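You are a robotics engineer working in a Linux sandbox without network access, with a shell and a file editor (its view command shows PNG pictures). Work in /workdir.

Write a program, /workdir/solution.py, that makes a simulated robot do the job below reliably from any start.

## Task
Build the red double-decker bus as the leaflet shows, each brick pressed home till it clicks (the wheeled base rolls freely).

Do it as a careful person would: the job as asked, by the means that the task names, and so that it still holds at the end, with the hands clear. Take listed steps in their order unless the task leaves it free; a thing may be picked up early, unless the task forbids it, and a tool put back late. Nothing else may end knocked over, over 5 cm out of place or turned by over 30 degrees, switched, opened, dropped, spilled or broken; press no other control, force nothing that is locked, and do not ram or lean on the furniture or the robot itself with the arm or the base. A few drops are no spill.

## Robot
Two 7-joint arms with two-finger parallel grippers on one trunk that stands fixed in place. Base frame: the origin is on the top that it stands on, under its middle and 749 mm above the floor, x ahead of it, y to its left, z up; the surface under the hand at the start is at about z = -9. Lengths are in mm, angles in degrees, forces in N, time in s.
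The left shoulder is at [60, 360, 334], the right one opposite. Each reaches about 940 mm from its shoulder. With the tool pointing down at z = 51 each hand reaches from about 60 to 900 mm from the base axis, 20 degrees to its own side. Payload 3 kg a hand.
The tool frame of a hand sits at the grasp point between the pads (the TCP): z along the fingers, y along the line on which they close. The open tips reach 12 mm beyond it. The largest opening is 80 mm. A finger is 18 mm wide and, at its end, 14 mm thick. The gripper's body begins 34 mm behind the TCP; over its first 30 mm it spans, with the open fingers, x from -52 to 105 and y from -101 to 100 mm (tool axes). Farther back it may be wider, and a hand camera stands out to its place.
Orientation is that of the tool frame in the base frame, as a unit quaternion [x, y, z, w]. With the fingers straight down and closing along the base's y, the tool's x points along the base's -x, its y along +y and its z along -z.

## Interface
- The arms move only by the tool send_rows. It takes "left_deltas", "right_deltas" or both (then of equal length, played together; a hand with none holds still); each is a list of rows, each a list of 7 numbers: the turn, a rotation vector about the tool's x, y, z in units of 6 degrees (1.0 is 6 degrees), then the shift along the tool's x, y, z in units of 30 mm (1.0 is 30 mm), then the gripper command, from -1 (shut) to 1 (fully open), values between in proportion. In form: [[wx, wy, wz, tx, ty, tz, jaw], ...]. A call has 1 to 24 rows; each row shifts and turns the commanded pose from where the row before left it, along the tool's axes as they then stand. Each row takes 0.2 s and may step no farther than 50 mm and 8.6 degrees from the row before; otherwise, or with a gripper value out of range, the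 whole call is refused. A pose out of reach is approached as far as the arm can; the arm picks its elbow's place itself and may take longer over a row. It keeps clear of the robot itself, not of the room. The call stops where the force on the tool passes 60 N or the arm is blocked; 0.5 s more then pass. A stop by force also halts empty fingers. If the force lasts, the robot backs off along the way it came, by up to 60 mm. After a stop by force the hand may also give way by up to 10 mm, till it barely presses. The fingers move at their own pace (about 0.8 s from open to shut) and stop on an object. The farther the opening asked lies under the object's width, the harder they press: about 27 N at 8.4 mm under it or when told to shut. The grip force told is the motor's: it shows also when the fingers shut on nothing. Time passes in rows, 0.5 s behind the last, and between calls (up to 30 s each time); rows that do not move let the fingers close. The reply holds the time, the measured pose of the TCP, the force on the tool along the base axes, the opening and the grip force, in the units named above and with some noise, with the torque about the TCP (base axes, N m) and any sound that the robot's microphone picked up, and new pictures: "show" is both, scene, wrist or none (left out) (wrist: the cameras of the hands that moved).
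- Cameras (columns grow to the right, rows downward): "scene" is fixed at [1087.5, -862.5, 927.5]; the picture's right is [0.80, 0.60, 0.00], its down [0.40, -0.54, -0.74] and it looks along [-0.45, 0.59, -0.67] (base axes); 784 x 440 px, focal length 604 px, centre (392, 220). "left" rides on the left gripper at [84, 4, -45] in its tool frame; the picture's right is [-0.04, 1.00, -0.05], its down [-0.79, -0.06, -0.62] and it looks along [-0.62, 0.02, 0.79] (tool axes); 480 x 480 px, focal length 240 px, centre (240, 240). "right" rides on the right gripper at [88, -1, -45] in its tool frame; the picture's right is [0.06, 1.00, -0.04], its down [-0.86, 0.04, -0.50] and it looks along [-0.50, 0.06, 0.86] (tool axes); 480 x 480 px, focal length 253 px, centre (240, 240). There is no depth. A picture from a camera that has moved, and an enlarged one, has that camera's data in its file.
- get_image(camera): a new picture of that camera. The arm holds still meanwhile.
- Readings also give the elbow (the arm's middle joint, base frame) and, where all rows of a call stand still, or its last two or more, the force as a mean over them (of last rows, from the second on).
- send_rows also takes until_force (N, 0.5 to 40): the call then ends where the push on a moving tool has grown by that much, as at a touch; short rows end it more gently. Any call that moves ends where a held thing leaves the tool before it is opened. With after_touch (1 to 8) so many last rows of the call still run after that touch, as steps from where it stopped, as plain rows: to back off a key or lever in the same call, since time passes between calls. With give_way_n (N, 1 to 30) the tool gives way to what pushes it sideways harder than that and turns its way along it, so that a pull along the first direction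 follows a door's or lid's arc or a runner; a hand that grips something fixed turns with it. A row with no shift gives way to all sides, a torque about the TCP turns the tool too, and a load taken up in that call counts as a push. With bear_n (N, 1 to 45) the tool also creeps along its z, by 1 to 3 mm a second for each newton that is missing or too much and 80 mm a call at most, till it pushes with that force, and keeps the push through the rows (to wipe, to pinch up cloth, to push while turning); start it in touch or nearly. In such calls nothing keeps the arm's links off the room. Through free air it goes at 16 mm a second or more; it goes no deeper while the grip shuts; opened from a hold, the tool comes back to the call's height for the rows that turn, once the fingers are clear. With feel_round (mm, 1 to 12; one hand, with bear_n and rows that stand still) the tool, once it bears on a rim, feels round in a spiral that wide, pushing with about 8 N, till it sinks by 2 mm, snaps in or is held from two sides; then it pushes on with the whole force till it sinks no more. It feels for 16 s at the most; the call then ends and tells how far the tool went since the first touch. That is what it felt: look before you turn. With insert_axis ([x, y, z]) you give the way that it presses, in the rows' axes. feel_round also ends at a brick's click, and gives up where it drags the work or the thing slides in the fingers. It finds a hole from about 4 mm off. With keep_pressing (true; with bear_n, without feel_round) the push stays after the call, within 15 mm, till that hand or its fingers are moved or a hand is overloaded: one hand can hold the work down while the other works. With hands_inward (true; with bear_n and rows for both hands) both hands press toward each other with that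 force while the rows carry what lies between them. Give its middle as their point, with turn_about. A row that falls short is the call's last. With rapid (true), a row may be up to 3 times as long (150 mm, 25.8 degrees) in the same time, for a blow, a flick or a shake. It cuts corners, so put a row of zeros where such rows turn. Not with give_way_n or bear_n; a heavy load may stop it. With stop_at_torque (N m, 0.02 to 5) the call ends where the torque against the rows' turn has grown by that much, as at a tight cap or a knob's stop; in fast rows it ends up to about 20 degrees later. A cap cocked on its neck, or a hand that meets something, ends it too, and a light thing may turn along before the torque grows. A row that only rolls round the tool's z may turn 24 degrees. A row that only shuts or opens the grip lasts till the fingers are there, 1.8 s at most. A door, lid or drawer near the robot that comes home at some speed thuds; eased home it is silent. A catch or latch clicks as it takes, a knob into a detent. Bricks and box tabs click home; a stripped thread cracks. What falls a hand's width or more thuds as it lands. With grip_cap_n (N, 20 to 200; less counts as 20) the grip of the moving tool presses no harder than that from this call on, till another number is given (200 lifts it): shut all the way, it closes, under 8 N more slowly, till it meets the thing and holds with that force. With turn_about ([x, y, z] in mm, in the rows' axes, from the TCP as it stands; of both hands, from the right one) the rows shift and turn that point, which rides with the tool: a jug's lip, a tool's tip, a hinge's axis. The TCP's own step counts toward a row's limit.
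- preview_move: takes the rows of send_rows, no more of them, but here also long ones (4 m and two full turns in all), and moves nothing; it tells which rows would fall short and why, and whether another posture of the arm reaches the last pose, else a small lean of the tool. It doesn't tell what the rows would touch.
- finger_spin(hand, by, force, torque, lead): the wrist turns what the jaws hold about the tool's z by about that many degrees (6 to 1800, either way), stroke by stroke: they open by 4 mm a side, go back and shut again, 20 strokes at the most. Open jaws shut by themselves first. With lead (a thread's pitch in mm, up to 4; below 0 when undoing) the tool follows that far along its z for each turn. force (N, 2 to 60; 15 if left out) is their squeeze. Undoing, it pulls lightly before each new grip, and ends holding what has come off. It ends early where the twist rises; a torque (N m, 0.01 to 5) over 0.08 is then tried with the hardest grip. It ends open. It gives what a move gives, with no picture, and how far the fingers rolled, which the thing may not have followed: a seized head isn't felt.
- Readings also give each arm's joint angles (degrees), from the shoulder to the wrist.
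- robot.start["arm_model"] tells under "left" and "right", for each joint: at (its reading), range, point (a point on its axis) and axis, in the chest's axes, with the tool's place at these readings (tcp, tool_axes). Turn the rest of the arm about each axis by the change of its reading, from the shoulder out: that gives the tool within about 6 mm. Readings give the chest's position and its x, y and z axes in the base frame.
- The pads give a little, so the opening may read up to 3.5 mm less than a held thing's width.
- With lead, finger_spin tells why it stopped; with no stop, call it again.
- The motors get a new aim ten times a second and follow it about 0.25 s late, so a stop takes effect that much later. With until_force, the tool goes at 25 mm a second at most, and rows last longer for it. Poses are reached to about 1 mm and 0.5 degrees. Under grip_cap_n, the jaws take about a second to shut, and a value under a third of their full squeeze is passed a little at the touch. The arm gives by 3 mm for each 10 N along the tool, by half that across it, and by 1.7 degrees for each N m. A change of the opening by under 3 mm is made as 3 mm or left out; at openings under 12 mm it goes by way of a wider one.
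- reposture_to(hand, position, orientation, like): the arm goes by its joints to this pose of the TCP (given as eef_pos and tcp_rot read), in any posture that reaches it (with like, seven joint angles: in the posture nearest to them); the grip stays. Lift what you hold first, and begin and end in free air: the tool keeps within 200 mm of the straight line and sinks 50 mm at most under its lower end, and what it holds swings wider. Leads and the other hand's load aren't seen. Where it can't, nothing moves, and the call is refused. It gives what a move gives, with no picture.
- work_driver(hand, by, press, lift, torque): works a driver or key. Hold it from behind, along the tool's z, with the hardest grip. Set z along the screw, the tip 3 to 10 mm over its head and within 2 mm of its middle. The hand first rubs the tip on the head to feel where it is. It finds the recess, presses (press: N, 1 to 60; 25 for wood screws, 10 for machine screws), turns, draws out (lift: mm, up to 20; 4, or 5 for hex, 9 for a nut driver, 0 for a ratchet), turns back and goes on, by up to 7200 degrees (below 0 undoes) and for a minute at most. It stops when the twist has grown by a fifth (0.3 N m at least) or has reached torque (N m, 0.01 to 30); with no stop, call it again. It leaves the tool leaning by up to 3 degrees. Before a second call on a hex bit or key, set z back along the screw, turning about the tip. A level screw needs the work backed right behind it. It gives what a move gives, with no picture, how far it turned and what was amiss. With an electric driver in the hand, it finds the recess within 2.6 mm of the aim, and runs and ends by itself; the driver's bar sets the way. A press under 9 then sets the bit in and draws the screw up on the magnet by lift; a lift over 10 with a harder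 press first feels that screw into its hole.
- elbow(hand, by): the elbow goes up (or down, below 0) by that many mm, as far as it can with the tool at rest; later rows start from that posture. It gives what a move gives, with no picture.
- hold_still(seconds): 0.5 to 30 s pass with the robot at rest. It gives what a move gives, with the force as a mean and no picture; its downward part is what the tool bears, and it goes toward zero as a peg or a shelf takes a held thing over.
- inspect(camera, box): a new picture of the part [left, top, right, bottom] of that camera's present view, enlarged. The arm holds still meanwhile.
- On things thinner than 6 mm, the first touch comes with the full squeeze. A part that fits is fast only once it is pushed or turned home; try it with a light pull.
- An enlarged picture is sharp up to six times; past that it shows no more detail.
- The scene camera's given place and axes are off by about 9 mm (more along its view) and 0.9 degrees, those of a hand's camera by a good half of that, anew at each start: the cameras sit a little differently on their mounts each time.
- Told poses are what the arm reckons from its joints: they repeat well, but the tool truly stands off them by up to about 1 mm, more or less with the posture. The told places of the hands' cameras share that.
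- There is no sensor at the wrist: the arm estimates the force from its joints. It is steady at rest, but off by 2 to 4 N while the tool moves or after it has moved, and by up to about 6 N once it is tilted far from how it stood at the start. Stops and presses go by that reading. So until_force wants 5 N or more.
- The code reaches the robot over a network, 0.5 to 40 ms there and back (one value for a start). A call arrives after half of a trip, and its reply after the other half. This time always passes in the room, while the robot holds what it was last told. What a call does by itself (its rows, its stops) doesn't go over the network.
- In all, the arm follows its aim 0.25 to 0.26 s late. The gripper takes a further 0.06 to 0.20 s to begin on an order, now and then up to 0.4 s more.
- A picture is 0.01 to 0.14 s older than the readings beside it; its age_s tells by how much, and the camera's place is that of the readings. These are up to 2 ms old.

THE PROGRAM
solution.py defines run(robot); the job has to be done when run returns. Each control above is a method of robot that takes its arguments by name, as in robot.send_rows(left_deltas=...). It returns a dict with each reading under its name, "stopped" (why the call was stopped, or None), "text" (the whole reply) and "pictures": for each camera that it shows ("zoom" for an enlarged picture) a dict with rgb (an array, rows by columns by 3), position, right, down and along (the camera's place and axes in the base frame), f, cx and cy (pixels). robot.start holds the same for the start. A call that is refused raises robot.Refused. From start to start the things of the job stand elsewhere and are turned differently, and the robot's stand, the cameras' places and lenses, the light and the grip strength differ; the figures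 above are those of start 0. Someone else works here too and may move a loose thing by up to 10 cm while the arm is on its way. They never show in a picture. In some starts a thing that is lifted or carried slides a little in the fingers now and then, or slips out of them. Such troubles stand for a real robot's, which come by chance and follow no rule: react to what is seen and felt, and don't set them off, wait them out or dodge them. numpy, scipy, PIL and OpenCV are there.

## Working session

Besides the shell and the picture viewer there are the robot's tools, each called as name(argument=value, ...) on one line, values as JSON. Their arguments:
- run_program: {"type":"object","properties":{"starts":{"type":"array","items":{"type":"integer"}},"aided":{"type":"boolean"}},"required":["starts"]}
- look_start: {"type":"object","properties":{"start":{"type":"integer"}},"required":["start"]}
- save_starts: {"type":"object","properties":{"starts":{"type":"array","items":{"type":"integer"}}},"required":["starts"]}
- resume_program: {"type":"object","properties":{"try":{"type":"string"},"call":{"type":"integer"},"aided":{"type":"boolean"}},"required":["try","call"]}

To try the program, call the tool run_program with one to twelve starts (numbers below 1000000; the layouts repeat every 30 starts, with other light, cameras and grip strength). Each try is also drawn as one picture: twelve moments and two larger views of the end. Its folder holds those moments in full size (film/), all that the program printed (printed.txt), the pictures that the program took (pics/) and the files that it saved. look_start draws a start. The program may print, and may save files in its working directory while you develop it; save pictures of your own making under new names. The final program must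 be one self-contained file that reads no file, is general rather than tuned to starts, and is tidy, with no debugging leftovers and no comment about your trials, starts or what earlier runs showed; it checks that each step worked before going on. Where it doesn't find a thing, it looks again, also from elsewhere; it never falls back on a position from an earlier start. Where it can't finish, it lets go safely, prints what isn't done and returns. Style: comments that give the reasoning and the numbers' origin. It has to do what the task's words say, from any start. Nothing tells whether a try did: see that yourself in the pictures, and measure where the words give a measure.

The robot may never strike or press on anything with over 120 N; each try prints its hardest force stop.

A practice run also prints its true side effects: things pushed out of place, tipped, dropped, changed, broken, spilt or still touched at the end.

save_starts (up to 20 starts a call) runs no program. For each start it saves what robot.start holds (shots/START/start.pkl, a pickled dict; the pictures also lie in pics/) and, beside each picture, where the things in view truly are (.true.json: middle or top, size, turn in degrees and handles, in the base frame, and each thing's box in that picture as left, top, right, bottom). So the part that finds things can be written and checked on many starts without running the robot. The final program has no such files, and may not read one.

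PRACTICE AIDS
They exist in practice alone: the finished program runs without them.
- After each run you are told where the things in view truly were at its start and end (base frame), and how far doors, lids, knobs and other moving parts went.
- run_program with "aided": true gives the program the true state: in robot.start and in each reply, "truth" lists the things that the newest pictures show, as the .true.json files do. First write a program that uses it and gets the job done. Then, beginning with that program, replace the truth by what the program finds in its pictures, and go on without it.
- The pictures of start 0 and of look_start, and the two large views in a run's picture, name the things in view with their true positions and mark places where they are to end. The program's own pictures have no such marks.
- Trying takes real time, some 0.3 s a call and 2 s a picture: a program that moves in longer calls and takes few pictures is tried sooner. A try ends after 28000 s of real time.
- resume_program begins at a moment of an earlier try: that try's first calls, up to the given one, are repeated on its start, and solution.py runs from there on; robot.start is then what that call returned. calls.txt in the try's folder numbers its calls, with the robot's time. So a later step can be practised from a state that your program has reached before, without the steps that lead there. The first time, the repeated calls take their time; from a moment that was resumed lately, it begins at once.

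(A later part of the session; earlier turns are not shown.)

```bash
cd /workdir/dev; cat src/f_job.py
```

```text
# ---------------------------------------------------------------- the job
TOUCH = 7.0            # N; the force reading wanders by up to 4 N while the arm moves
HARDEST_PRESS = 48.0   # N; a push fit takes up to 42 N, and the arm stops itself at 60 N
STANDOFF = LOOSE_HEIGHT + 12
# Under a light push, a part that is in line sinks about 1 mm over the studs' bevels.
ENTERED = STUD_HEIGHT - 0.65


class Builder:
    def __init__(self, robot):
        self.hands = [Hand(robot, side) for side in ("left", "right")]
        # The task gives the table at about z = -9, which puts the mat's top at about 0.
        mat, _ = find_mat([view_of(picture) for picture in robot.start["pictures"].values()], 0.0)
        self.table = Table(self.hands, mat)
        self.shots = []
        self.marks = []      # the hands whose cameras were checked, each with the place of the part used
        self.sited = False   # whether a place for building has been chosen
        self.site = None     # that place, while the bus has yet to be brought there

    @property
    def built(self):
        """How many blocks of the bus are in place, the base included."""
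        return len(self.table.bus.shape) if self.table.bus else 0

    def build(self):
        """Takes stock and builds on until the bus is whole."""
        self.empty_hands()
        self.survey()
        self.finish_last_part()
        for _ in range(3 * len(BUS)):
            if self.built == len(BUS):
                return
            if not self.arrange():
                self.add(BUS[self.built])
        raise Setback("the parts can't be laid out so that each can be taken")

    # ------------------------------------------------------------ moving
    def nearest_hand(self, point):
        return min(self.hands, key=lambda hand: np.linalg.norm(point - hand.shoulder))

    def park(self, hand):
        """Takes the hand aside, out of the other one's way and out of its pictures."""
        rest = pointing_down([400, 490 * hand.outward, 380], 0)
        if np.linalg.norm(hand.pose[:3, 3] - rest[:3, 3]) > 30:
            self.travel(hand, rest, alone=True)

    def travel(self, hand, goal, alone=False):
        """Takes the hand to the goal through free air; the other one makes way first."""
        if not alone:
            self.park(next(other for other in self.hands if other is not hand))
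        why = hand.follow(self.table.route(hand, goal))
        miss = twist_between(hand.pose, goal)
        if why or np.linalg.norm(miss[:3]) > 10 or np.linalg.norm(miss[3:]) > 4:
            note('   miss', miss, goal[:3, 3], hand.reading('joint angles'))  #DEV
            raise Setback(f"the {hand.side} hand didn't get where it was sent ({why or 'out of reach'})")

    def go_and_look(self, hand, goal):
        """Takes the empty hand to a viewpoint well above everything, with the arm in its upright posture."""
        if abs(hand.reading("joint angles")[2]) > 90:
            # An arm that is wound this far only unwinds calmly where its upper arm stands vertical.
            self.travel(hand, pointing_down(hand.shoulder + [560, 0, 20], 0))
            hand.straighten()
        self.travel(hand, goal)
        hand.straighten()

    def lower(self, hand, *poses):
        """Moves slowly through the poses unless something is touched. Returns by how much it stays too high."""
        if hand.follow(poses, pace=5, rest=0, until_force=TOUCH):
            hand.follow([])
        return hand.pose[2, 3] - poses[-1][2, 3]

    # ------------------------------------------------------------ looking
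    def photograph(self, stray):
        """Pictures from high above each half of the mat; stray moves the viewpoints by up to so many mm."""
        self.shots = []
        for side in (1, -1):
            spot = place(self.table.mat.pose, [20, 150 * side, 445] + RANDOM.uniform(-stray, stray, 3) * [0.5, 1, 0])
            poses = np.array([pointing_down(spot - [back, 0, 0], heading(self.table.mat.pose[:, 0]), 20)
                              for back in range(0, 300, 20)])
            hand = self.nearest_hand(spot)
            self.go_and_look(hand, poses[hand.reaches(poses, 20).argmax()])
            self.shots.append((hand, *hand.panorama(self.table.mat.grown([45 + stray, 45 + stray, 0]))))

    def interpret(self, thorough=False):
        """Finds the mat, the leaflet, the bus and the loose parts in the last photographs; if thorough, tumbled ones too."""
        table = self.table
        wide, sharp = ([shot[0].corrected(shot[column]) for shot in self.shots] for column in (1, 2))
        table.mat, _ = find_mat(wide, table.level)
        m1 = _  #DEV
        table.board, _ = find_board(wide, table.mat)
        note('mat', table.mat.pose[:3, 3], heading(table.mat.pose[:, 0]), table.mat.high, m1, 'board', table.board.pose[:3, 3], heading(table.board.pose[:, 0]), _)  #DEV
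        begun = table.bus is not None and len(table.bus.shape) > 1
        if begun:
            self.find_bus(sharp)
        for view, plain in zip(sharp, wide):
            plain.blockers += [table.board]
            view.blockers += [table.board] + (table.bus.boxes() if begun else [])
        things = recognise(sharp, wide, table.mat, FORMS if begun else (BASE, *FORMS))
        for t in things: note('   ', t.kind, t.foot.round(1), round(heading(t.pose[:, 0])), 'tilt', round(tilt_of(t.pose)), t.info)  #DEV
        if not begun:
            table.bus = next((thing for thing in things if thing.kind == BASE), None)
        table.parts = []
        for thing in things:
            self.register(thing)
        if thorough and table.bus:
            # Long parts first, since a short one also fits the end of a long one.
            for kind in sorted(self.missing().elements(), key=lambda kind: -kind.studs):
                self.register(hunt(sharp, wide, table.mat, [table.bus, *table.parts], kind))
                note('   hunt', kind, 'still missing', self.missing()[kind], table.parts and (table.parts[-1].foot, tilt_of(table.parts[-1].pose)))  #DEV

    def register(self, part):
        # The set has no spare parts, so one too many is a chance likeness.
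        if part and self.missing()[part.kind]:
            bed = self.table.bed_of(part)
            self.table.parts.append(part if bed is None else part.at(levelled(part.pose, bed)))

    def find_bus(self, views):
        """Looks for the begun bus where it was last seen, and failing that everywhere."""
        table, bus = self.table, self.table.bus
        spread, doubt = [2, 2, 0, 0, 0, 1.5], [99, 99, 1.5, 3, 3, 30]
        found = best_of(locate(view, bus.at(levelled(bus.pose, table.level)), spread, doubt, 300) for view in views)
        if found.mark < 0.6:
            # It may also stand askew, with wheels off the mat.
            spread, doubt = [2, 2, 1, 3, 1, 1.5], [99, 99, 4, 9, 3, 30]
            for view in views:
                rough = best_of([found] + [match(view, bus.at(pose), spread, doubt, 150)
                                           for pose in bus_guesses(view, table.mat, bus.shape)])
                found = best_of([found] + [locate(view, bus.at(twisted(rough.pose, [0, 0, 0, 0, 0, about])), spread, doubt, 500)
                                           for about in (0, 180)])
        note('   find_bus', found.mark, found.pose[:3, 3], heading(found.pose[:, 0]), tilt_of(found.pose), 'was', bus.foot)  #DEV
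        if not found.good:
            raise Setback("the bus isn't to be seen")
        bus.pose = found.pose

    def come_above(self, hand, thing, yaw):
        """Brings the thing into close view, along yaw or against it where there is room and nothing hides it."""
        point = thing.summit()
        away = unit((point - hand.shoulder) * [1, 1, 0])
        poses = np.array([pointing_down(point + height * UP, yaw + aside)
                          for height in (80, 130) for aside in (0, 180, -90, 90)]
                         + [pointing_down(point + 130 * UP + shift * away, heading(away), 20) for shift in (80, -120)])
        points = thing.body().grid(8)
        hidden = [sum(box.hides(points, eye).mean() for box in self.table.boxes(thing)) > 0.4
                  for eye in (poses @ hand.mount)[:, :3, 3]]
        order = np.lexsort([abs(hand.roll(poses) - hand.roll(hand.pose[None])), np.arange(len(poses)) // 2, hidden])
        free = self.table.admits(hand, poses[order], FULL_OPENING, [box.grown(15) for box in self.table.boxes()], 5)
        if not free.any():
            raise Setback(f"the {hand.side} hand has no room for a close look")
        self.go_and_look(hand, poses[order][free.argmax()])

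    def look_at(self, hand, thing, margin):
        """An enlarged view of the thing, in which all else counts as being in the way."""
        view = hand.look(thing.hull().grown(margin))
        view.blockers += self.table.boxes(thing)
        return view

    def examine(self, hand, thing, yaw):
        """Brings the thing's pose up to date from a close view, and returns that view."""
        self.come_above(hand, thing, yaw)
        view = self.look_at(hand, thing, 14)
        found = locate(view, thing, [3, 3, 2, 4, 4, 2], [20, 20, 4, 15, 15, 20], 800)
        note('   examine', hand.side, thing.kind, 'mark', found.mark, 'change', twist_between(thing.pose, found.pose), 'z', found.pose[2, 3] - self.table.level, 'tilt', tilt_of(found.pose))  #DEV
        if not found.good:
            raise Setback(f"the {thing.kind} isn't where it was")
        thing.pose = found.pose
        return view

    def calibrate(self, hand):
        """Finds how the camera truly sits on the hand, from four views of one part that have to agree."""
        table, options = self.table, []
        for rank, part in enumerate(table.parts):
            bearing = heading(part.foot - hand.shoulder)
            poses = np.array([pointing_down(part.foot + height * UP, bearing - hand.outward * yaw, lean)
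                              for yaw, height, lean in ((40, 200, 0), (-50, 130, 0), (40, 110, 25), (130, 130, 0))])
            if inset(table.mat, part.foot) > 35 and table.admits(hand, poses, FULL_OPENING, [], 20).all():
                distance = np.linalg.norm((part.foot - hand.shoulder)[:2])
                # Before the cameras are checked, only the colour is sure to tell a brick from a plate.
                doubtful = {"blue": 0, "yellow": 1, "white": 2, "black": 2, "red": 3}[part.kind.colour]
                failed = sum(inset(part.hull(), spot) > 0 for other, spot in self.marks if other is hand)
                cost = abs(distance - 560) / 30 + rank + 10 * doubtful + 25 * failed
                options.append((cost, part, poses))
        if not options:
            raise Setback(f"no part lies where the {hand.side} camera can be checked on it")
        _, part, poses = min(options, key=lambda option: option[0])
        self.marks.append((hand, part.foot))
        crown, sightings = crown_of(part.shape), []

        def misfit(twists):
            mount, truth = twisted(hand.told_mount, twists[:6]), twisted(part.pose @ crown, twists[6:])
            return np.concatenate([twists[:6] / [5, 5, 5, 0.5, 0.5, 0.5]]   # the told mount's stated error
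                                  + [weight @ twist_between(truth, tool @ mount @ seen) for tool, seen, weight in sightings])

        for number, pose in enumerate(poses):
            self.go_and_look(hand, pose)
            spread = 8 if number < 2 else 3
            view = hand.look(part.hull().grown(3 * spread))
            found = locate(view, part, [spread, spread, spread / 2, 2, 2, 2], [30, 30, 15, 5, 5, 10])
            if found.mark < 0.68:
                raise Setback(f"the {part.kind} isn't clearly to be seen where it was")
            # The arm's own errors, 0.3 mm and 0.08 degrees, add to those of the fit.
            weight = np.linalg.inv(np.linalg.cholesky(found.covariance + np.diag([0.3] * 3 + [0.08] * 3) ** 2))
            sightings.append((view.camera @ inverse(hand.mount), inverse(view.camera) @ found.pose @ crown, weight))
            result = least_squares(misfit, np.zeros(12))
            hand.mount = twisted(hand.told_mount, result.x[:6])
            part.pose = twisted(part.pose @ crown, result.x[6:]) @ inverse(crown)
            note('   cal', hand.side, part.kind, found.mark, result.x[:6], abs(result.fun).max(), part.foot)  #DEV
        if abs(result.fun[6:]).max() > 4.5:
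            hand.mount = hand.told_mount
            raise Setback(f"the {hand.side} camera's views of the {part.kind} disagree")
        hand.calibrated = True
        table.mat.pose[2, 3] = part.foot[2]

    def missing(self):
        return Counter(block.kind for block in BUS[self.built:]) - Counter(part.kind for part in self.table.parts)

    def survey(self):
        """Finds everything afresh, looking from other places while something is missing."""
        for stray in (0, 60, 100):
            self.photograph(stray)
            if not all(hand.calibrated for hand in self.hands):
                self.interpret()
                for hand in self.hands:
                    if not hand.calibrated:
                        self.calibrate(hand)
            self.interpret(thorough=stray > 0)
            self.dump()  #DEV
            if not self.missing():
                break
        if self.built < 2 and (self.missing().total() > 2 or not self.built):
            # With so much amiss before anything is built, a camera's check may have gone wrong.
            self.forget_calibration()
            raise Setback("not to be seen: " + ", ".join(map(str, self.missing().elements())))
        if tilt_of(self.table.bus.pose) > 2:
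            self.examine(self.nearest_hand(self.table.bus.foot), self.table.bus, heading(self.table.bus.pose[:, 1]))

    def forget_calibration(self):
        self.table.mat.pose[2, 3] = 0
        for hand in self.hands:
            hand.mount, hand.calibrated = hand.told_mount, False

    def dump(self):  #DEV
        self.dumps = getattr(self, 'dumps', 0) + 1  #DEV
        raw = lambda t: ([(tuple(b.kind), b.x, b.z) for b in t.shape], t.pose)  #DEV
        pickle.dump(dict(mat=tuple(self.table.mat), board=tuple(self.table.board), bus=self.table.bus and raw(self.table.bus), parts=[raw(t) for t in self.table.parts], mounts=[h.mount for h in self.hands], views=[[(cv2.imencode('.png', v.rgb)[1], v.camera, v.f, v.centre, [tuple(b) for b in v.blockers]) for v in map(s[0].corrected, s[1:])] for s in self.shots]), open(f'survey{self.dumps}.pkl', 'wb'))  #DEV

    # ------------------------------------------------------------ handling
    def pick(self, thing, plain):
        """Takes the thing up and returns the hand that holds it; None if a close look changes the plan."""
        table = self.table
        hand, grip = table.takes(thing, plain, self.hands)[0]
        view = self.examine(hand, thing, heading(-grip.pose[:, 0]))
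        if thing is not table.bus and tilt_of(thing.pose) < 45:
            actual = identify(view, thing)
< truncated lines 255-354 >
...ng():
                obstacles = obstacles + [part.hull().grown(40)]   # a missing part may have lain under it
            part = self.put_down(hand, self.table.spot_for(hand, obstacles))
            if part:
                self.table.parts.append(part)
            else:
                self.survey()

    def move_bus(self, site):
        table = self.table
        note('MOVE BUS', table.bus.foot, site[:3, 3], heading(site[:, 0]))  #DEV
        hand = self.pick(table.bus, plain=False)
        if hand:
            table.carried, table.bus.pose = table.bus, hand.pose @ hand.load.pose
            self.travel(hand, raised(hand.pose, STANDOFF))
            self.check_load(hand)
            sites = np.array([site, site @ frame(axes=turn(0, 0, 180))])
            tools = sites @ inverse(hand.load.pose)
            cost = abs(hand.roll(tools) - hand.roll(hand.pose[None])) + 360 * ~hand.reaches(tools)
            self.put_down(hand, sites[cost.argmin()])
            table.bus.pose, table.carried, self.site = sites[cost.argmin()], None, None
            self.examine(hand, table.bus, heading(table.bus.pose[:, 1]))

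    def arrange(self):
        """Moves one thing so that the bus stands well and leaves room to take each part. False if nothing needs it."""
        table, bus = self.table, self.table.bus
        if self.site is None and (tilt_of(bus.pose) > 3 or not table.suit_building(bus.pose[None], 0)[0] or not self.sited):
            self.site, self.sited = table.best_site(self.stuck()), True
            note('SITE', self.site[:3, 3], heading(self.site[:, 0]), 'from', bus.foot, heading(bus.pose[:, 0]))  #DEV
            if np.allclose(self.site, bus.pose):
                self.site = None
        spare = 4.0 * (len(bus.shape) == 1)
        finished = [box.grown([2 * spare, 0, 0]) for box in Thing(BUS, bus.pose if self.site is None else self.site).boxes()]
        awkward = [part for part in table.parts
                   if not table.takes(part, True, self.hands, table.boxes(part, bus) + [box.grown(spare) for box in finished])
                   or clearance(frame()[None], part.boxes(), finished)[0] < spare + 3]
        for part in sorted(awkward, key=lambda part: -part.summit()[2] * (table.bed_of(part) is None)):
            if table.takes(part, False, self.hands):
                self.move_part(part, table.boxes(part) + finished)
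                return True
        if self.site is not None and table.takes(bus, False, self.hands) \
                and clearance(frame()[None], finished, table.boxes(bus))[0] > 0:
            self.move_bus(self.site)
            return True
        if not awkward and self.site is None:
            return False
        # What has to move is hemmed in: clear away its nearest neighbour, or else the bus.
        hemmed = (awkward + [bus])[0]
        gaps = {part: clearance(frame()[None], part.boxes(), hemmed.boxes())[0] for part in table.parts if part is not hemmed}
        for part in sorted(gaps, key=gaps.get):
            if gaps[part] < 24 and table.takes(part, False, self.hands):
                self.move_part(part, table.boxes(part) + finished + [hemmed.hull().grown(15)])
                return True
        if self.site is None and self.stuck():
            self.sited = False
            return True
        raise Setback(f"there is no room to take the {hemmed.kind}")

    def stuck(self):
        """The parts that can't be taken in any way until the bus is moved."""
        table = self.table
        return [part for part in table.parts if inset(table.bus.hull(), part.foot) > -110
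                and not table.takes(part, False, self.hands)
                and table.takes(part, False, self.hands, table.boxes(part, table.bus))]

    # ------------------------------------------------------------ building
    def press(self, hand, home, patience):
        """Pushes down from just above contact until the part clicks, which puts the TCP at about home.

        Returns whether the part went onto the studs and whether it clicked, and leaves the hand at
        rest where it got to. A part that merely stands on the studs is pressed with patience newtons
        at most: if it slipped in under the full force, it would strike home hard.

        The arm gives by about 0.5 mm for each newton, and as it gives, the tool also swerves
        away from the shoulder by a third of that. Each step allows for this and mends what
        is left, yielding 0.15 mm for each newton of sideways force so as not to fight the studs."""
        unloaded, inward = hand.reading("wrist_force"), unit((hand.shoulder - home) * [1, 1, 0])
        lead, force, entered, clicked = np.zeros(3), np.zeros(3), False, False
        entry = home[2] + ENTERED
        # Where the tool gets beyond home without a click, the part is sliding in the fingers.
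        while not clicked and force[2] < (HARDEST_PRESS if entered else patience) and hand.pose[2, 3] > home[2] - 1.5:
            before = hand.pose[:3, 3]
            step = 0.8 * (home - before + 0.15 * force) * [1, 1, 0] + 2.4 * (0.3 * inward * (force[2] > 3) - UP)
            why = hand.follow([frame(step) @ hand.aim], rest=0)
            lead += step - (hand.pose[:3, 3] - before)
            force = hand.reading("wrist_force") - unloaded
            if force[2] > 5:
                entry = max(entry, hand.pose[2, 3] - 1)
            entered, clicked = hand.pose[2, 3] < entry, hand.heard_click()
            note('     press', (hand.pose[:3, 3] - home), 'h', hand.pose[2, 3] - home[2], 'F', force, 'lead', lead, hand.reading('wrist_torque'))  #DEV
            if why:
                return entered, clicked
        hand.follow([frame(-lead) @ hand.aim], pace=5)
        return entered, clicked or hand.heard_click()

    def seating(self, hand, block):
        """The tool pose that puts the held part in the block's place."""
        seats = [self.table.bus.pose @ frame([block.x, 0, block.z], turn(0, 0, yaw)) for yaw in (0, 180)]
        tools = np.array(seats) @ inverse(hand.load.pose)
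        # With the camera over the bus's middle, more of the bus is in view.
        outside = np.linalg.norm((tools @ hand.mount)[:, :2, 3] - self.table.bus.foot[:2], axis=1)
        return tools[(outside + abs(hand.roll(tools)) / 5 + 999 * ~hand.reaches(tools)).argmin()]

    def sight_bus(self, hand):
        """Measures the bus from where the part hangs over it. False if it has moved since it was last seen."""
        bus, view = self.table.bus, self.view_past_load(hand)
        level, doubt = (bus.foot[2], 2) if hand.bus_level is None else (hand.bus_level, 0.6)
        found = match(view, bus.at(levelled(bus.pose, level)), [1, 1, 0.5, 0, 0, 0.5], [9, 9, doubt, 0.2, 0.2, 0.5], 200)
        change = twist_between(bus.pose @ crown_of(bus.shape), found.pose @ crown_of(bus.shape))
        note('   bus mark', found.mark, change, 'sd', np.sqrt(np.diag(found.covariance)), hand.reading('joint angles').round())  #DEV
        if not found.good or abs(change[:3]).max() > 4:
            return False
        bus.pose, hand.bus_level = found.pose, found.pose[2, 3]
        return True

    def view_past_load(self, hand):
        pose, low, high = self.table.bus.body()
        view = hand.look(Box(pose, np.r_[low[:2], high[2] - 2 * LOOSE_HEIGHT], high).grown(3))
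        view.blockers += [hand.load.at(view.camera @ inverse(hand.mount) @ hand.load.pose).hull().grown(0.5)]
        return view

    def line_up(self, hand, block):
        """Holds the part above its place, and returns the tool pose that seats it as measured from there."""
        bus = self.table.bus
        for _ in range(4):
            self.travel(hand, raised(self.seating(hand, block), STANDOFF))
            self.check_load(hand)
            if not self.sight_bus(hand):
                self.examine(hand, bus, heading(bus.pose[:, 1]))
                continue
            goal = self.seating(hand, block)
            if np.linalg.norm(twist_between(hand.pose, raised(goal, STANDOFF))) < 8:
                return goal
        raise Setback(f"the {block.kind} can't be lined up with the bus")

    def comes_free(self, hand):
        """Lifts the held part off the studs. If the bus comes up with it, sets both down again."""
        bus, down, lift = self.table.bus, hand.pose, 9.0
        hand.follow([raised(down, lift)])
        view = self.view_past_load(hand)
        found = best_of([match(view, bus, [1.5, 1.5, 0.5, 0, 0, 1], [9, 9, 2, 1, 1, 3], 300),
                         match(view, bus.at(raised(bus.pose, lift)), [1, 1, 1.5, 1, 2, 1], [2, 2, 3, 3, 5, 3], 300)])
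        note('   free?', found.mark, twist_between(bus.pose, found.pose))  #DEV
        if not found.good or (found.pose @ inverse(bus.pose) @ down)[2, 3] < down[2, 3] + lift / 2:
            return True
        self.lower(hand, down)
        return False

    def fit(self, hand, block):
        """Sets the held part on its studs and presses it. Returns whether it clicked; the fingers are still shut."""
        bus = self.table.bus
        # The studs take a part that is up to about 0.8 mm off. After two misses, feel round for them.
        for attempt, shift in enumerate(((0, 0), (0, 0), (0.6, 0), (-0.6, 0), (0, 0.6), (0, -0.6), (0, 0))):
            goal = self.line_up(hand, block)
            # Parts lie only 0.4 mm apart, so it comes down beside its neighbour and closes up just above the studs.
            away = bus.pose[:3, 0] * (bus.shape[-1].z == block.z)
            goal, aside = frame(bus.pose[:3, :2] @ shift + 0.15 * away) @ goal, frame(2.2 * away)
            if self.lower(hand, aside @ raised(goal, STANDOFF - 5), aside @ raised(goal, STUD_HEIGHT + 6.5)) > 1.5:
                continue
            # A touch would set the bus rolling, so a poor landing is repeated while still in the air.
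            for tolerance in np.linspace(0.3, 0.5, 6):
                hand.follow([raised(goal, STUD_HEIGHT + 4.5), raised(goal, STUD_HEIGHT + 1.7)])
                note('     stage', twist_between(goal, hand.pose), 'away', away @ goal[:3, 0])  #DEV
                if np.linalg.norm((hand.pose - goal)[:2, 3]) < tolerance:
                    break
            entered, clicked = self.press(hand, goal[:3, 3], patience=12 + 3 * attempt)
            note('   pressed', *shift, 'click', clicked, entered, twist_between(goal, hand.pose), hand.reading('wrist_force'))  #DEV
            if entered or clicked or not self.comes_free(hand):
                return clicked
        raise Setback(f"the {block.kind} won't go onto its studs")

    def add(self, block):
        """Builds one part into the bus."""
        table, bus = self.table, self.table.bus
        part = min((part for part in table.parts if part.kind == block.kind),
                   key=lambda part: -inset(bus.hull(), part.foot), default=None)
        if part is None:
            raise Setback(f"no {block.kind} is to be seen")
        note('ADD', len(bus.shape), part.kind, part.foot, max(h.reply['time'] for h in self.hands), 'cpu', time.process_time())  #DEV
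        hand = self.pick(part, plain=True)
        if hand:
            clicked = self.fit(hand, block)
            self.let_go(hand)
            self.secure(hand, block, clicked or hand.heard_click())

    def finish_last_part(self):
        """Presses the next part home if a setback has left it lying in its place."""
        table, block = self.table, BUS[self.built]
        seat = place(table.bus.pose, [block.x, 0, block.z + STUD_HEIGHT / 2])
        for part in table.parts:
            askew = wrap(heading(part.pose[:, 0]) - heading(table.bus.pose[:, 0]), 90 if part.kind.studs == 2 else 180)
            if part.kind == block.kind and np.linalg.norm(part.foot - seat) < 5 and abs(askew) < 6:
                table.parts.remove(part)
                self.secure(self.nearest_hand(seat), block, clicked=False)
                return

    def secure(self, hand, block, clicked):
        """Checks by eye that the part in the block's place is home, and presses it again if it isn't."""
        bus, home = self.table.bus, False
        bus.shape += (block,)
        try:
            for presses in range(3):
                part, off = self.off_seat(hand)
                note('   CHECK', clicked, off)  #DEV
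                in_line = np.linalg.norm(off[:2]) < (4 if clicked else 2)
                # A part that is flush after two more full presses is home even if its click went unheard.
                home = in_line and off[2] < 2 and (clicked or presses == 2)
                if home:
                    return
                if not clicked and (not in_line or presses and off[2] > ENTERED):
                    self.table.parts.append(part)   # it only lies on the studs, and will be taken off again
                    return
                clicked |= self.press_with_fingertips(hand, off[2])
            raise Setback(f"the {block.kind} didn't click home")
        finally:
            if not home:
                bus.shape = bus.shape[:-1]

    def off_seat(self, hand):
        """The newest part as seen from the side, and the twist by which it is off its place."""
        bus = self.table.bus
        *older, block = bus.shape
        view, seat = self.examine(hand, bus, heading(bus.pose[:, 1])), frame([block.x, 0, block.z])
        part = Thing((Block(block.kind),), bus.pose @ seat)
        found = match(view, part, [1, 1, 2, 2, 2, 1], [9] * 6, 300)
        if not found.good:
            raise Setback(f"the {block.kind} isn't in its place")
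        view.blockers.append(part.at(found.pose).hull())
        # A part that stands proud has drawn the fit of the whole bus up with it.
        rest = match(view, Thing(tuple(older), levelled(bus.pose, self.table.level)), [2, 2, 1, 0, 0, 1], [9, 9, 3, 1, 1, 3], 400)
        note('   marks', found.mark, rest.mark)  #DEV
        if rest.good:
            bus.pose = rest.pose
        return part.at(found.pose), twist_between(bus.pose @ seat, found.pose)

    def press_with_fingertips(self, hand, proud):
        """Presses on the newest part from above, for when it slides in the grip before it clicks."""
        bus, block = self.table.bus, self.table.bus.shape[-1]
        homes = np.array([levelled(bus.pose, bus.foot[2]) @ pointing_down([block.x, 0, block.top + STUD_HEIGHT + TIP], yaw)
                          for yaw in (0, 180)])
        home = homes[abs(hand.roll(homes)).argmin()]
        hand.set_opening(0)
        self.travel(hand, raised(home, 15))
        self.lower(hand, raised(home, max(proud, 0) + 2.5))
        return self.press(hand, home[:3, 3], patience=24)[1]

    def empty_hands(self):
        """Puts down whatever is still held, and opens the fingers."""
        table = self.table
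        for hand in self.hands:
            if hand.load:
                self.put_down(hand, table.bus.pose if table.carried else table.spot_for(hand, table.boxes()))
            elif hand.opening == 0:
                self.let_go(hand)
        table.carried = None
```

```bash
cd /workdir/dev; sed -n 245,360p src/f_job.py
```

```text
        pickle.dump(dict(mat=tuple(self.table.mat), board=tuple(self.table.board), bus=self.table.bus and raw(self.table.bus), parts=[raw(t) for t in self.table.parts], mounts=[h.mount for h in self.hands], views=[[(cv2.imencode('.png', v.rgb)[1], v.camera, v.f, v.centre, [tuple(b) for b in v.blockers]) for v in map(s[0].corrected, s[1:])] for s in self.shots]), open(f'survey{self.dumps}.pkl', 'wb'))  #DEV

    # ------------------------------------------------------------ handling
    def pick(self, thing, plain):
        """Takes the thing up and returns the hand that holds it; None if a close look changes the plan."""
        table = self.table
        hand, grip = table.takes(thing, plain, self.hands)[0]
        view = self.examine(hand, thing, heading(-grip.pose[:, 0]))
        if thing is not table.bus and tilt_of(thing.pose) < 45:
            actual = identify(view, thing)
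            if actual is not thing:
                note('   REALLY', actual.kind)  #DEV
                thing.shape, thing.pose = actual.shape, actual.pose
                return None
        if table.bed_of(thing) is not None:
            pose = levelled(thing.pose, thing.foot[2])
            table.shift_heights(thing.foot[2] - table.bed_of(thing))
            thing.pose = pose
        takes = table.takes(thing, plain, [hand])
        if not takes:
            return None
        grip = takes[0][1]
        hand.opening = grip.opening
        # A last look from just above: someone may have moved the thing in the meantime.
        hover = max(thing.summit()[2], table.level + LOOSE_HEIGHT) + TIP + 10
        self.travel(hand, raised(grip.pose, hover - grip.pose[2, 3]))
        found = match(self.look_at(hand, thing, 5), thing, [1, 1, 0.5, 1, 1, 1], [5, 5, 1, 2, 2, 5], 200)
        change = twist_between(thing.pose, found.pose)
        note('   hover', hand.side, 'yaw', grip.yaw, 'lean', 180 - tilt_of(grip.pose), 'open', grip.opening, 'cost', grip.cost, 'mark', found.mark, change)  #DEV
        if not found.good or abs(change[:3]).max() > 3 or abs(change[3:]).max() > 4:
            raise Setback(f"the {thing.kind} isn't where it was")
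        goal = frame([*(found.pose - thing.pose)[:2, 3], 0]) @ grip.pose
        thing.pose = found.pose
        # A plate is so thin that the ground beside it has to be felt.
        probe = 4.0 * (thing.kind.height == PLATE and tilt_of(thing.pose) < 45)
        short = self.lower(hand, *(raised(goal, height) for height in np.arange(2, -probe - 1, -2))) - probe
        if short > 2:
            raise Setback(f"the fingers met something beside the {thing.kind}")
        if probe:
            hand.follow([raised(goal, max(short + SOLE_GAP, -1))])
        hand.set_opening(0)
        note('   shut short', short, 'z', hand.pose[2, 3] - table.level, 'err', hand.pose[:3, 3] - goal[:3, 3], hand.reading('opening'), hand.reading('grasp_force'), hand.reading('wrist_force'), hand.reply['time'])  #DEV
        if not -4 < hand.reading("opening") - grip.span < 3:
            raise Setback(f"the fingers didn't close on the {thing.kind}")
        # The pads have turned the thing square to them about the tool's z, and centred it between them.
        pose = inverse(hand.pose) @ thing.pose
        if thing.kind.studs == 2 and abs(pose[1, 0]) > 0.5:
            pose = twisted(pose, [0, 0, 0, 0, 0, 90])
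        closing = np.round(pose[1, :3])
        pose = frame(axes=turn(0, 0, 90 - heading(pose[:3, :3] @ closing))) @ pose
        pose[1, 3] += place(inverse(pose), (TIP - 5) * UP) @ closing
        hand.load = thing.at(pose)
        if thing in table.parts:
            table.parts.remove(thing)
        return hand

    def check_load(self, hand):
        """Measures how the held thing sits in the fingers."""
        load = hand.load
        view = hand.look(load.at(hand.pose @ load.pose).hull().grown(4))
        tool = view.camera @ inverse(hand.mount)
        held = load.at(tool @ load.pose)
        # The flat pads leave it free only to slide along them and to swing about the line between them.
        closing = abs(load.pose[1, :3])
        freedom = np.r_[1 - closing, closing]
        found = match(view, held, 0.4 + freedom, 0.4 + 5 * freedom, 200)
        if found.mark < 0.7:
            found = best_of([found, locate(view, held, 0.6 + 5 * freedom, 0.6 + 15 * freedom)])
        if not found.good:
            # What was taken at a slant may also have rolled.
            found = locate(view, held, [3, 3, 3, 6, 6, 6], [9, 9, 9, 15, 15, 15])
        note('   load mark', found.mark, twist_between(held.pose, found.pose), 'sd', np.sqrt(np.diag(found.covariance)))  #DEV
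        if not found.good:
            raise Setback(f"the {load.kind} isn't to be seen in the fingers")
        load.pose = inverse(tool) @ found.pose

    def let_go(self, hand):
        hand.load = None
        hand.set_opening(hand.reading("opening") + 2 * FINGER_PLAY)

    def put_down(self, hand, pose):
        """Sets the held thing on the mat at the pose. Returns it, or None if it had to be left to topple there."""
        tipped = release(hand, hand.load)[0]
        goal = pose @ tipped @ inverse(hand.load.pose)
        # A hand that has to lean far travels upright, and only then swings in under its wrist.
        under_wrist = np.r_[place(goal, -WRIST_BACK / 2 * UP)[:2], self.table.level + 130]
        upright = [pointing_down(under_wrist, heading(goal[:, 1]) - 90)] * int(tilt_of(goal) < 140)
        for waypoint in upright + [raised(goal, LOOSE_HEIGHT + 10)]:
            self.travel(hand, waypoint)
        short = self.lower(hand, raised(goal, 1), raised(goal, -0.5))
        thing = hand.load.at(levelled(hand.pose @ hand.load.pose, self.table.level))
        note('   put', thing.kind, thing.foot, heading(thing.pose[:, 0]), 'tipped', tilt_of(tipped), 'lean', 180 - tilt_of(goal), 'short', short, hand.reading('wrist_force'), hand.reading('joint angles'))  #DEV
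        self.let_go(hand)
        for waypoint in upright:
            self.travel(hand, waypoint)
        if short > 4:
            raise Setback(f"the {thing.kind} met something as it was put down")
        return thing if tilt_of(tipped) < 15 else None

    def move_part(self, part, obstacles):
        """Lays the part flat at a place where it can be taken for building in spite of the obstacles."""
        note('MOVE', part.kind, part.foot, max(h.reply['time'] for h in self.hands))  #DEV
        hand = self.pick(part, plain=False)
        if hand:
            if resting(part)[0][2, 3] > self.table.level + DECK - 3 and not self.comes_free(hand):
                self.let_go(hand)
                raise Setback(f"the {part.kind} sticks to the bus where it doesn't belong")
            self.travel(hand, raised(hand.pose, STANDOFF))
            self.check_load(hand)
            if self.missing():
                obstacles = obstacles + [part.hull().grown(40)]   # a missing part may have lain under it
            part = self.put_down(hand, self.table.spot_for(hand, obstacles))
            if part:
                self.table.parts.append(part)
            else:
                self.survey()
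```

```bash
cd /workdir/dev; grep -n "ADD 1[345]\|Setback\|SETBACK\|MOVE" ../runs/028_start303/log.txt | tail -30; echo; grep -n "ADD 1[345]\|Setback\|SETBACK\|MOVE" ../runs/028_start310/log.txt | tail; cat lg.sh; ls ../runs/028_start303
```

```text
50:MOVE red 2x4 brick [503.57  -1.68   2.25] 77.6
57:SETBACK 1 the left hand didn't get where it was sent (stopped in row 15 (left hand): the held thing left the tool; the commanded pose is now the measured one)
59:SETBACK 1 the red 2x4 brick slipped out of the fingers
80:MOVE white 2x3 plate [ 287.04 -269.28    2.47] 137.1
87:MOVE BUS [385.55  31.29   1.49] [460.28  39.26   2.25] -12.67
94:SETBACK 1 the black 2x10 base slipped out of the fingers
114:MOVE BUS [421.99  32.42   1.54] [460.28  39.26   2.25] -12.67
178:SETBACK 3 the yellow 2x2 brick slipped out of the fingers
411:ADD 13 blue 2x4 brick [ 541.9  -409.32    1.86] 756.0 cpu 128.14
444:ADD 14 red 2x2 brick [ 322.68 -185.8     2.38] 800.6 cpu 131.05
477:ADD 15 blue 2x4 brick [ 373.91 -399.8     1.82] 844.4 cpu 134.41
499:SETBACK 15 the blue 2x4 brick isn't in its place
510:MOVE blue 2x4 brick [417.07  46.31 103.35] 931.9
517:ADD 15 blue 2x4 brick [ 406.99 -104.07    2.53] 986.4 cpu 226.51

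212:MOVE blue 2x4 brick [454.91 128.21   1.02] 394.7
412:ADD 13 blue 2x4 brick [ 426.78 -162.88    0.99] 712.0 cpu 112.03
442:ADD 14 red 2x2 brick [553.18 -76.09   1.08] 758.4 cpu 116.37
460:ADD 15 blue 2x4 brick [ 613.62 -219.51    1.07] 784.0 cpu 119.16
476:SETBACK 15 the black 2x10 base isn't where it was
484:MOVE BUS [480.49  45.4    0.6 ] [493.73  71.39   1.  ] 3.27
492:ADD 15 blue 2x4 brick [525.31 -55.77   1.55] 880.9 cpu 139.18
511:SETBACK 15 the black 2x10 base isn't where it was
519:MOVE BUS [452.3   69.89   0.71] [493.93  71.04   1.05] 3.31
528:ADD 15 blue 2x4 brick [494.76 -42.39   1.42] 990.5 cpu 165.18
#!/bin/bash
grep -vE '^    (red|blue|black|white|yellow) |^   cal ' "$1/log.txt" | cut -c1-${2:-210}
calls.txt
film
film.png
log.txt
pics
printed.txt
solution.py
survey1.pkl
survey2.pkl
survey3.pkl
survey4.pkl
survey5.pkl
survey6.pkl
```

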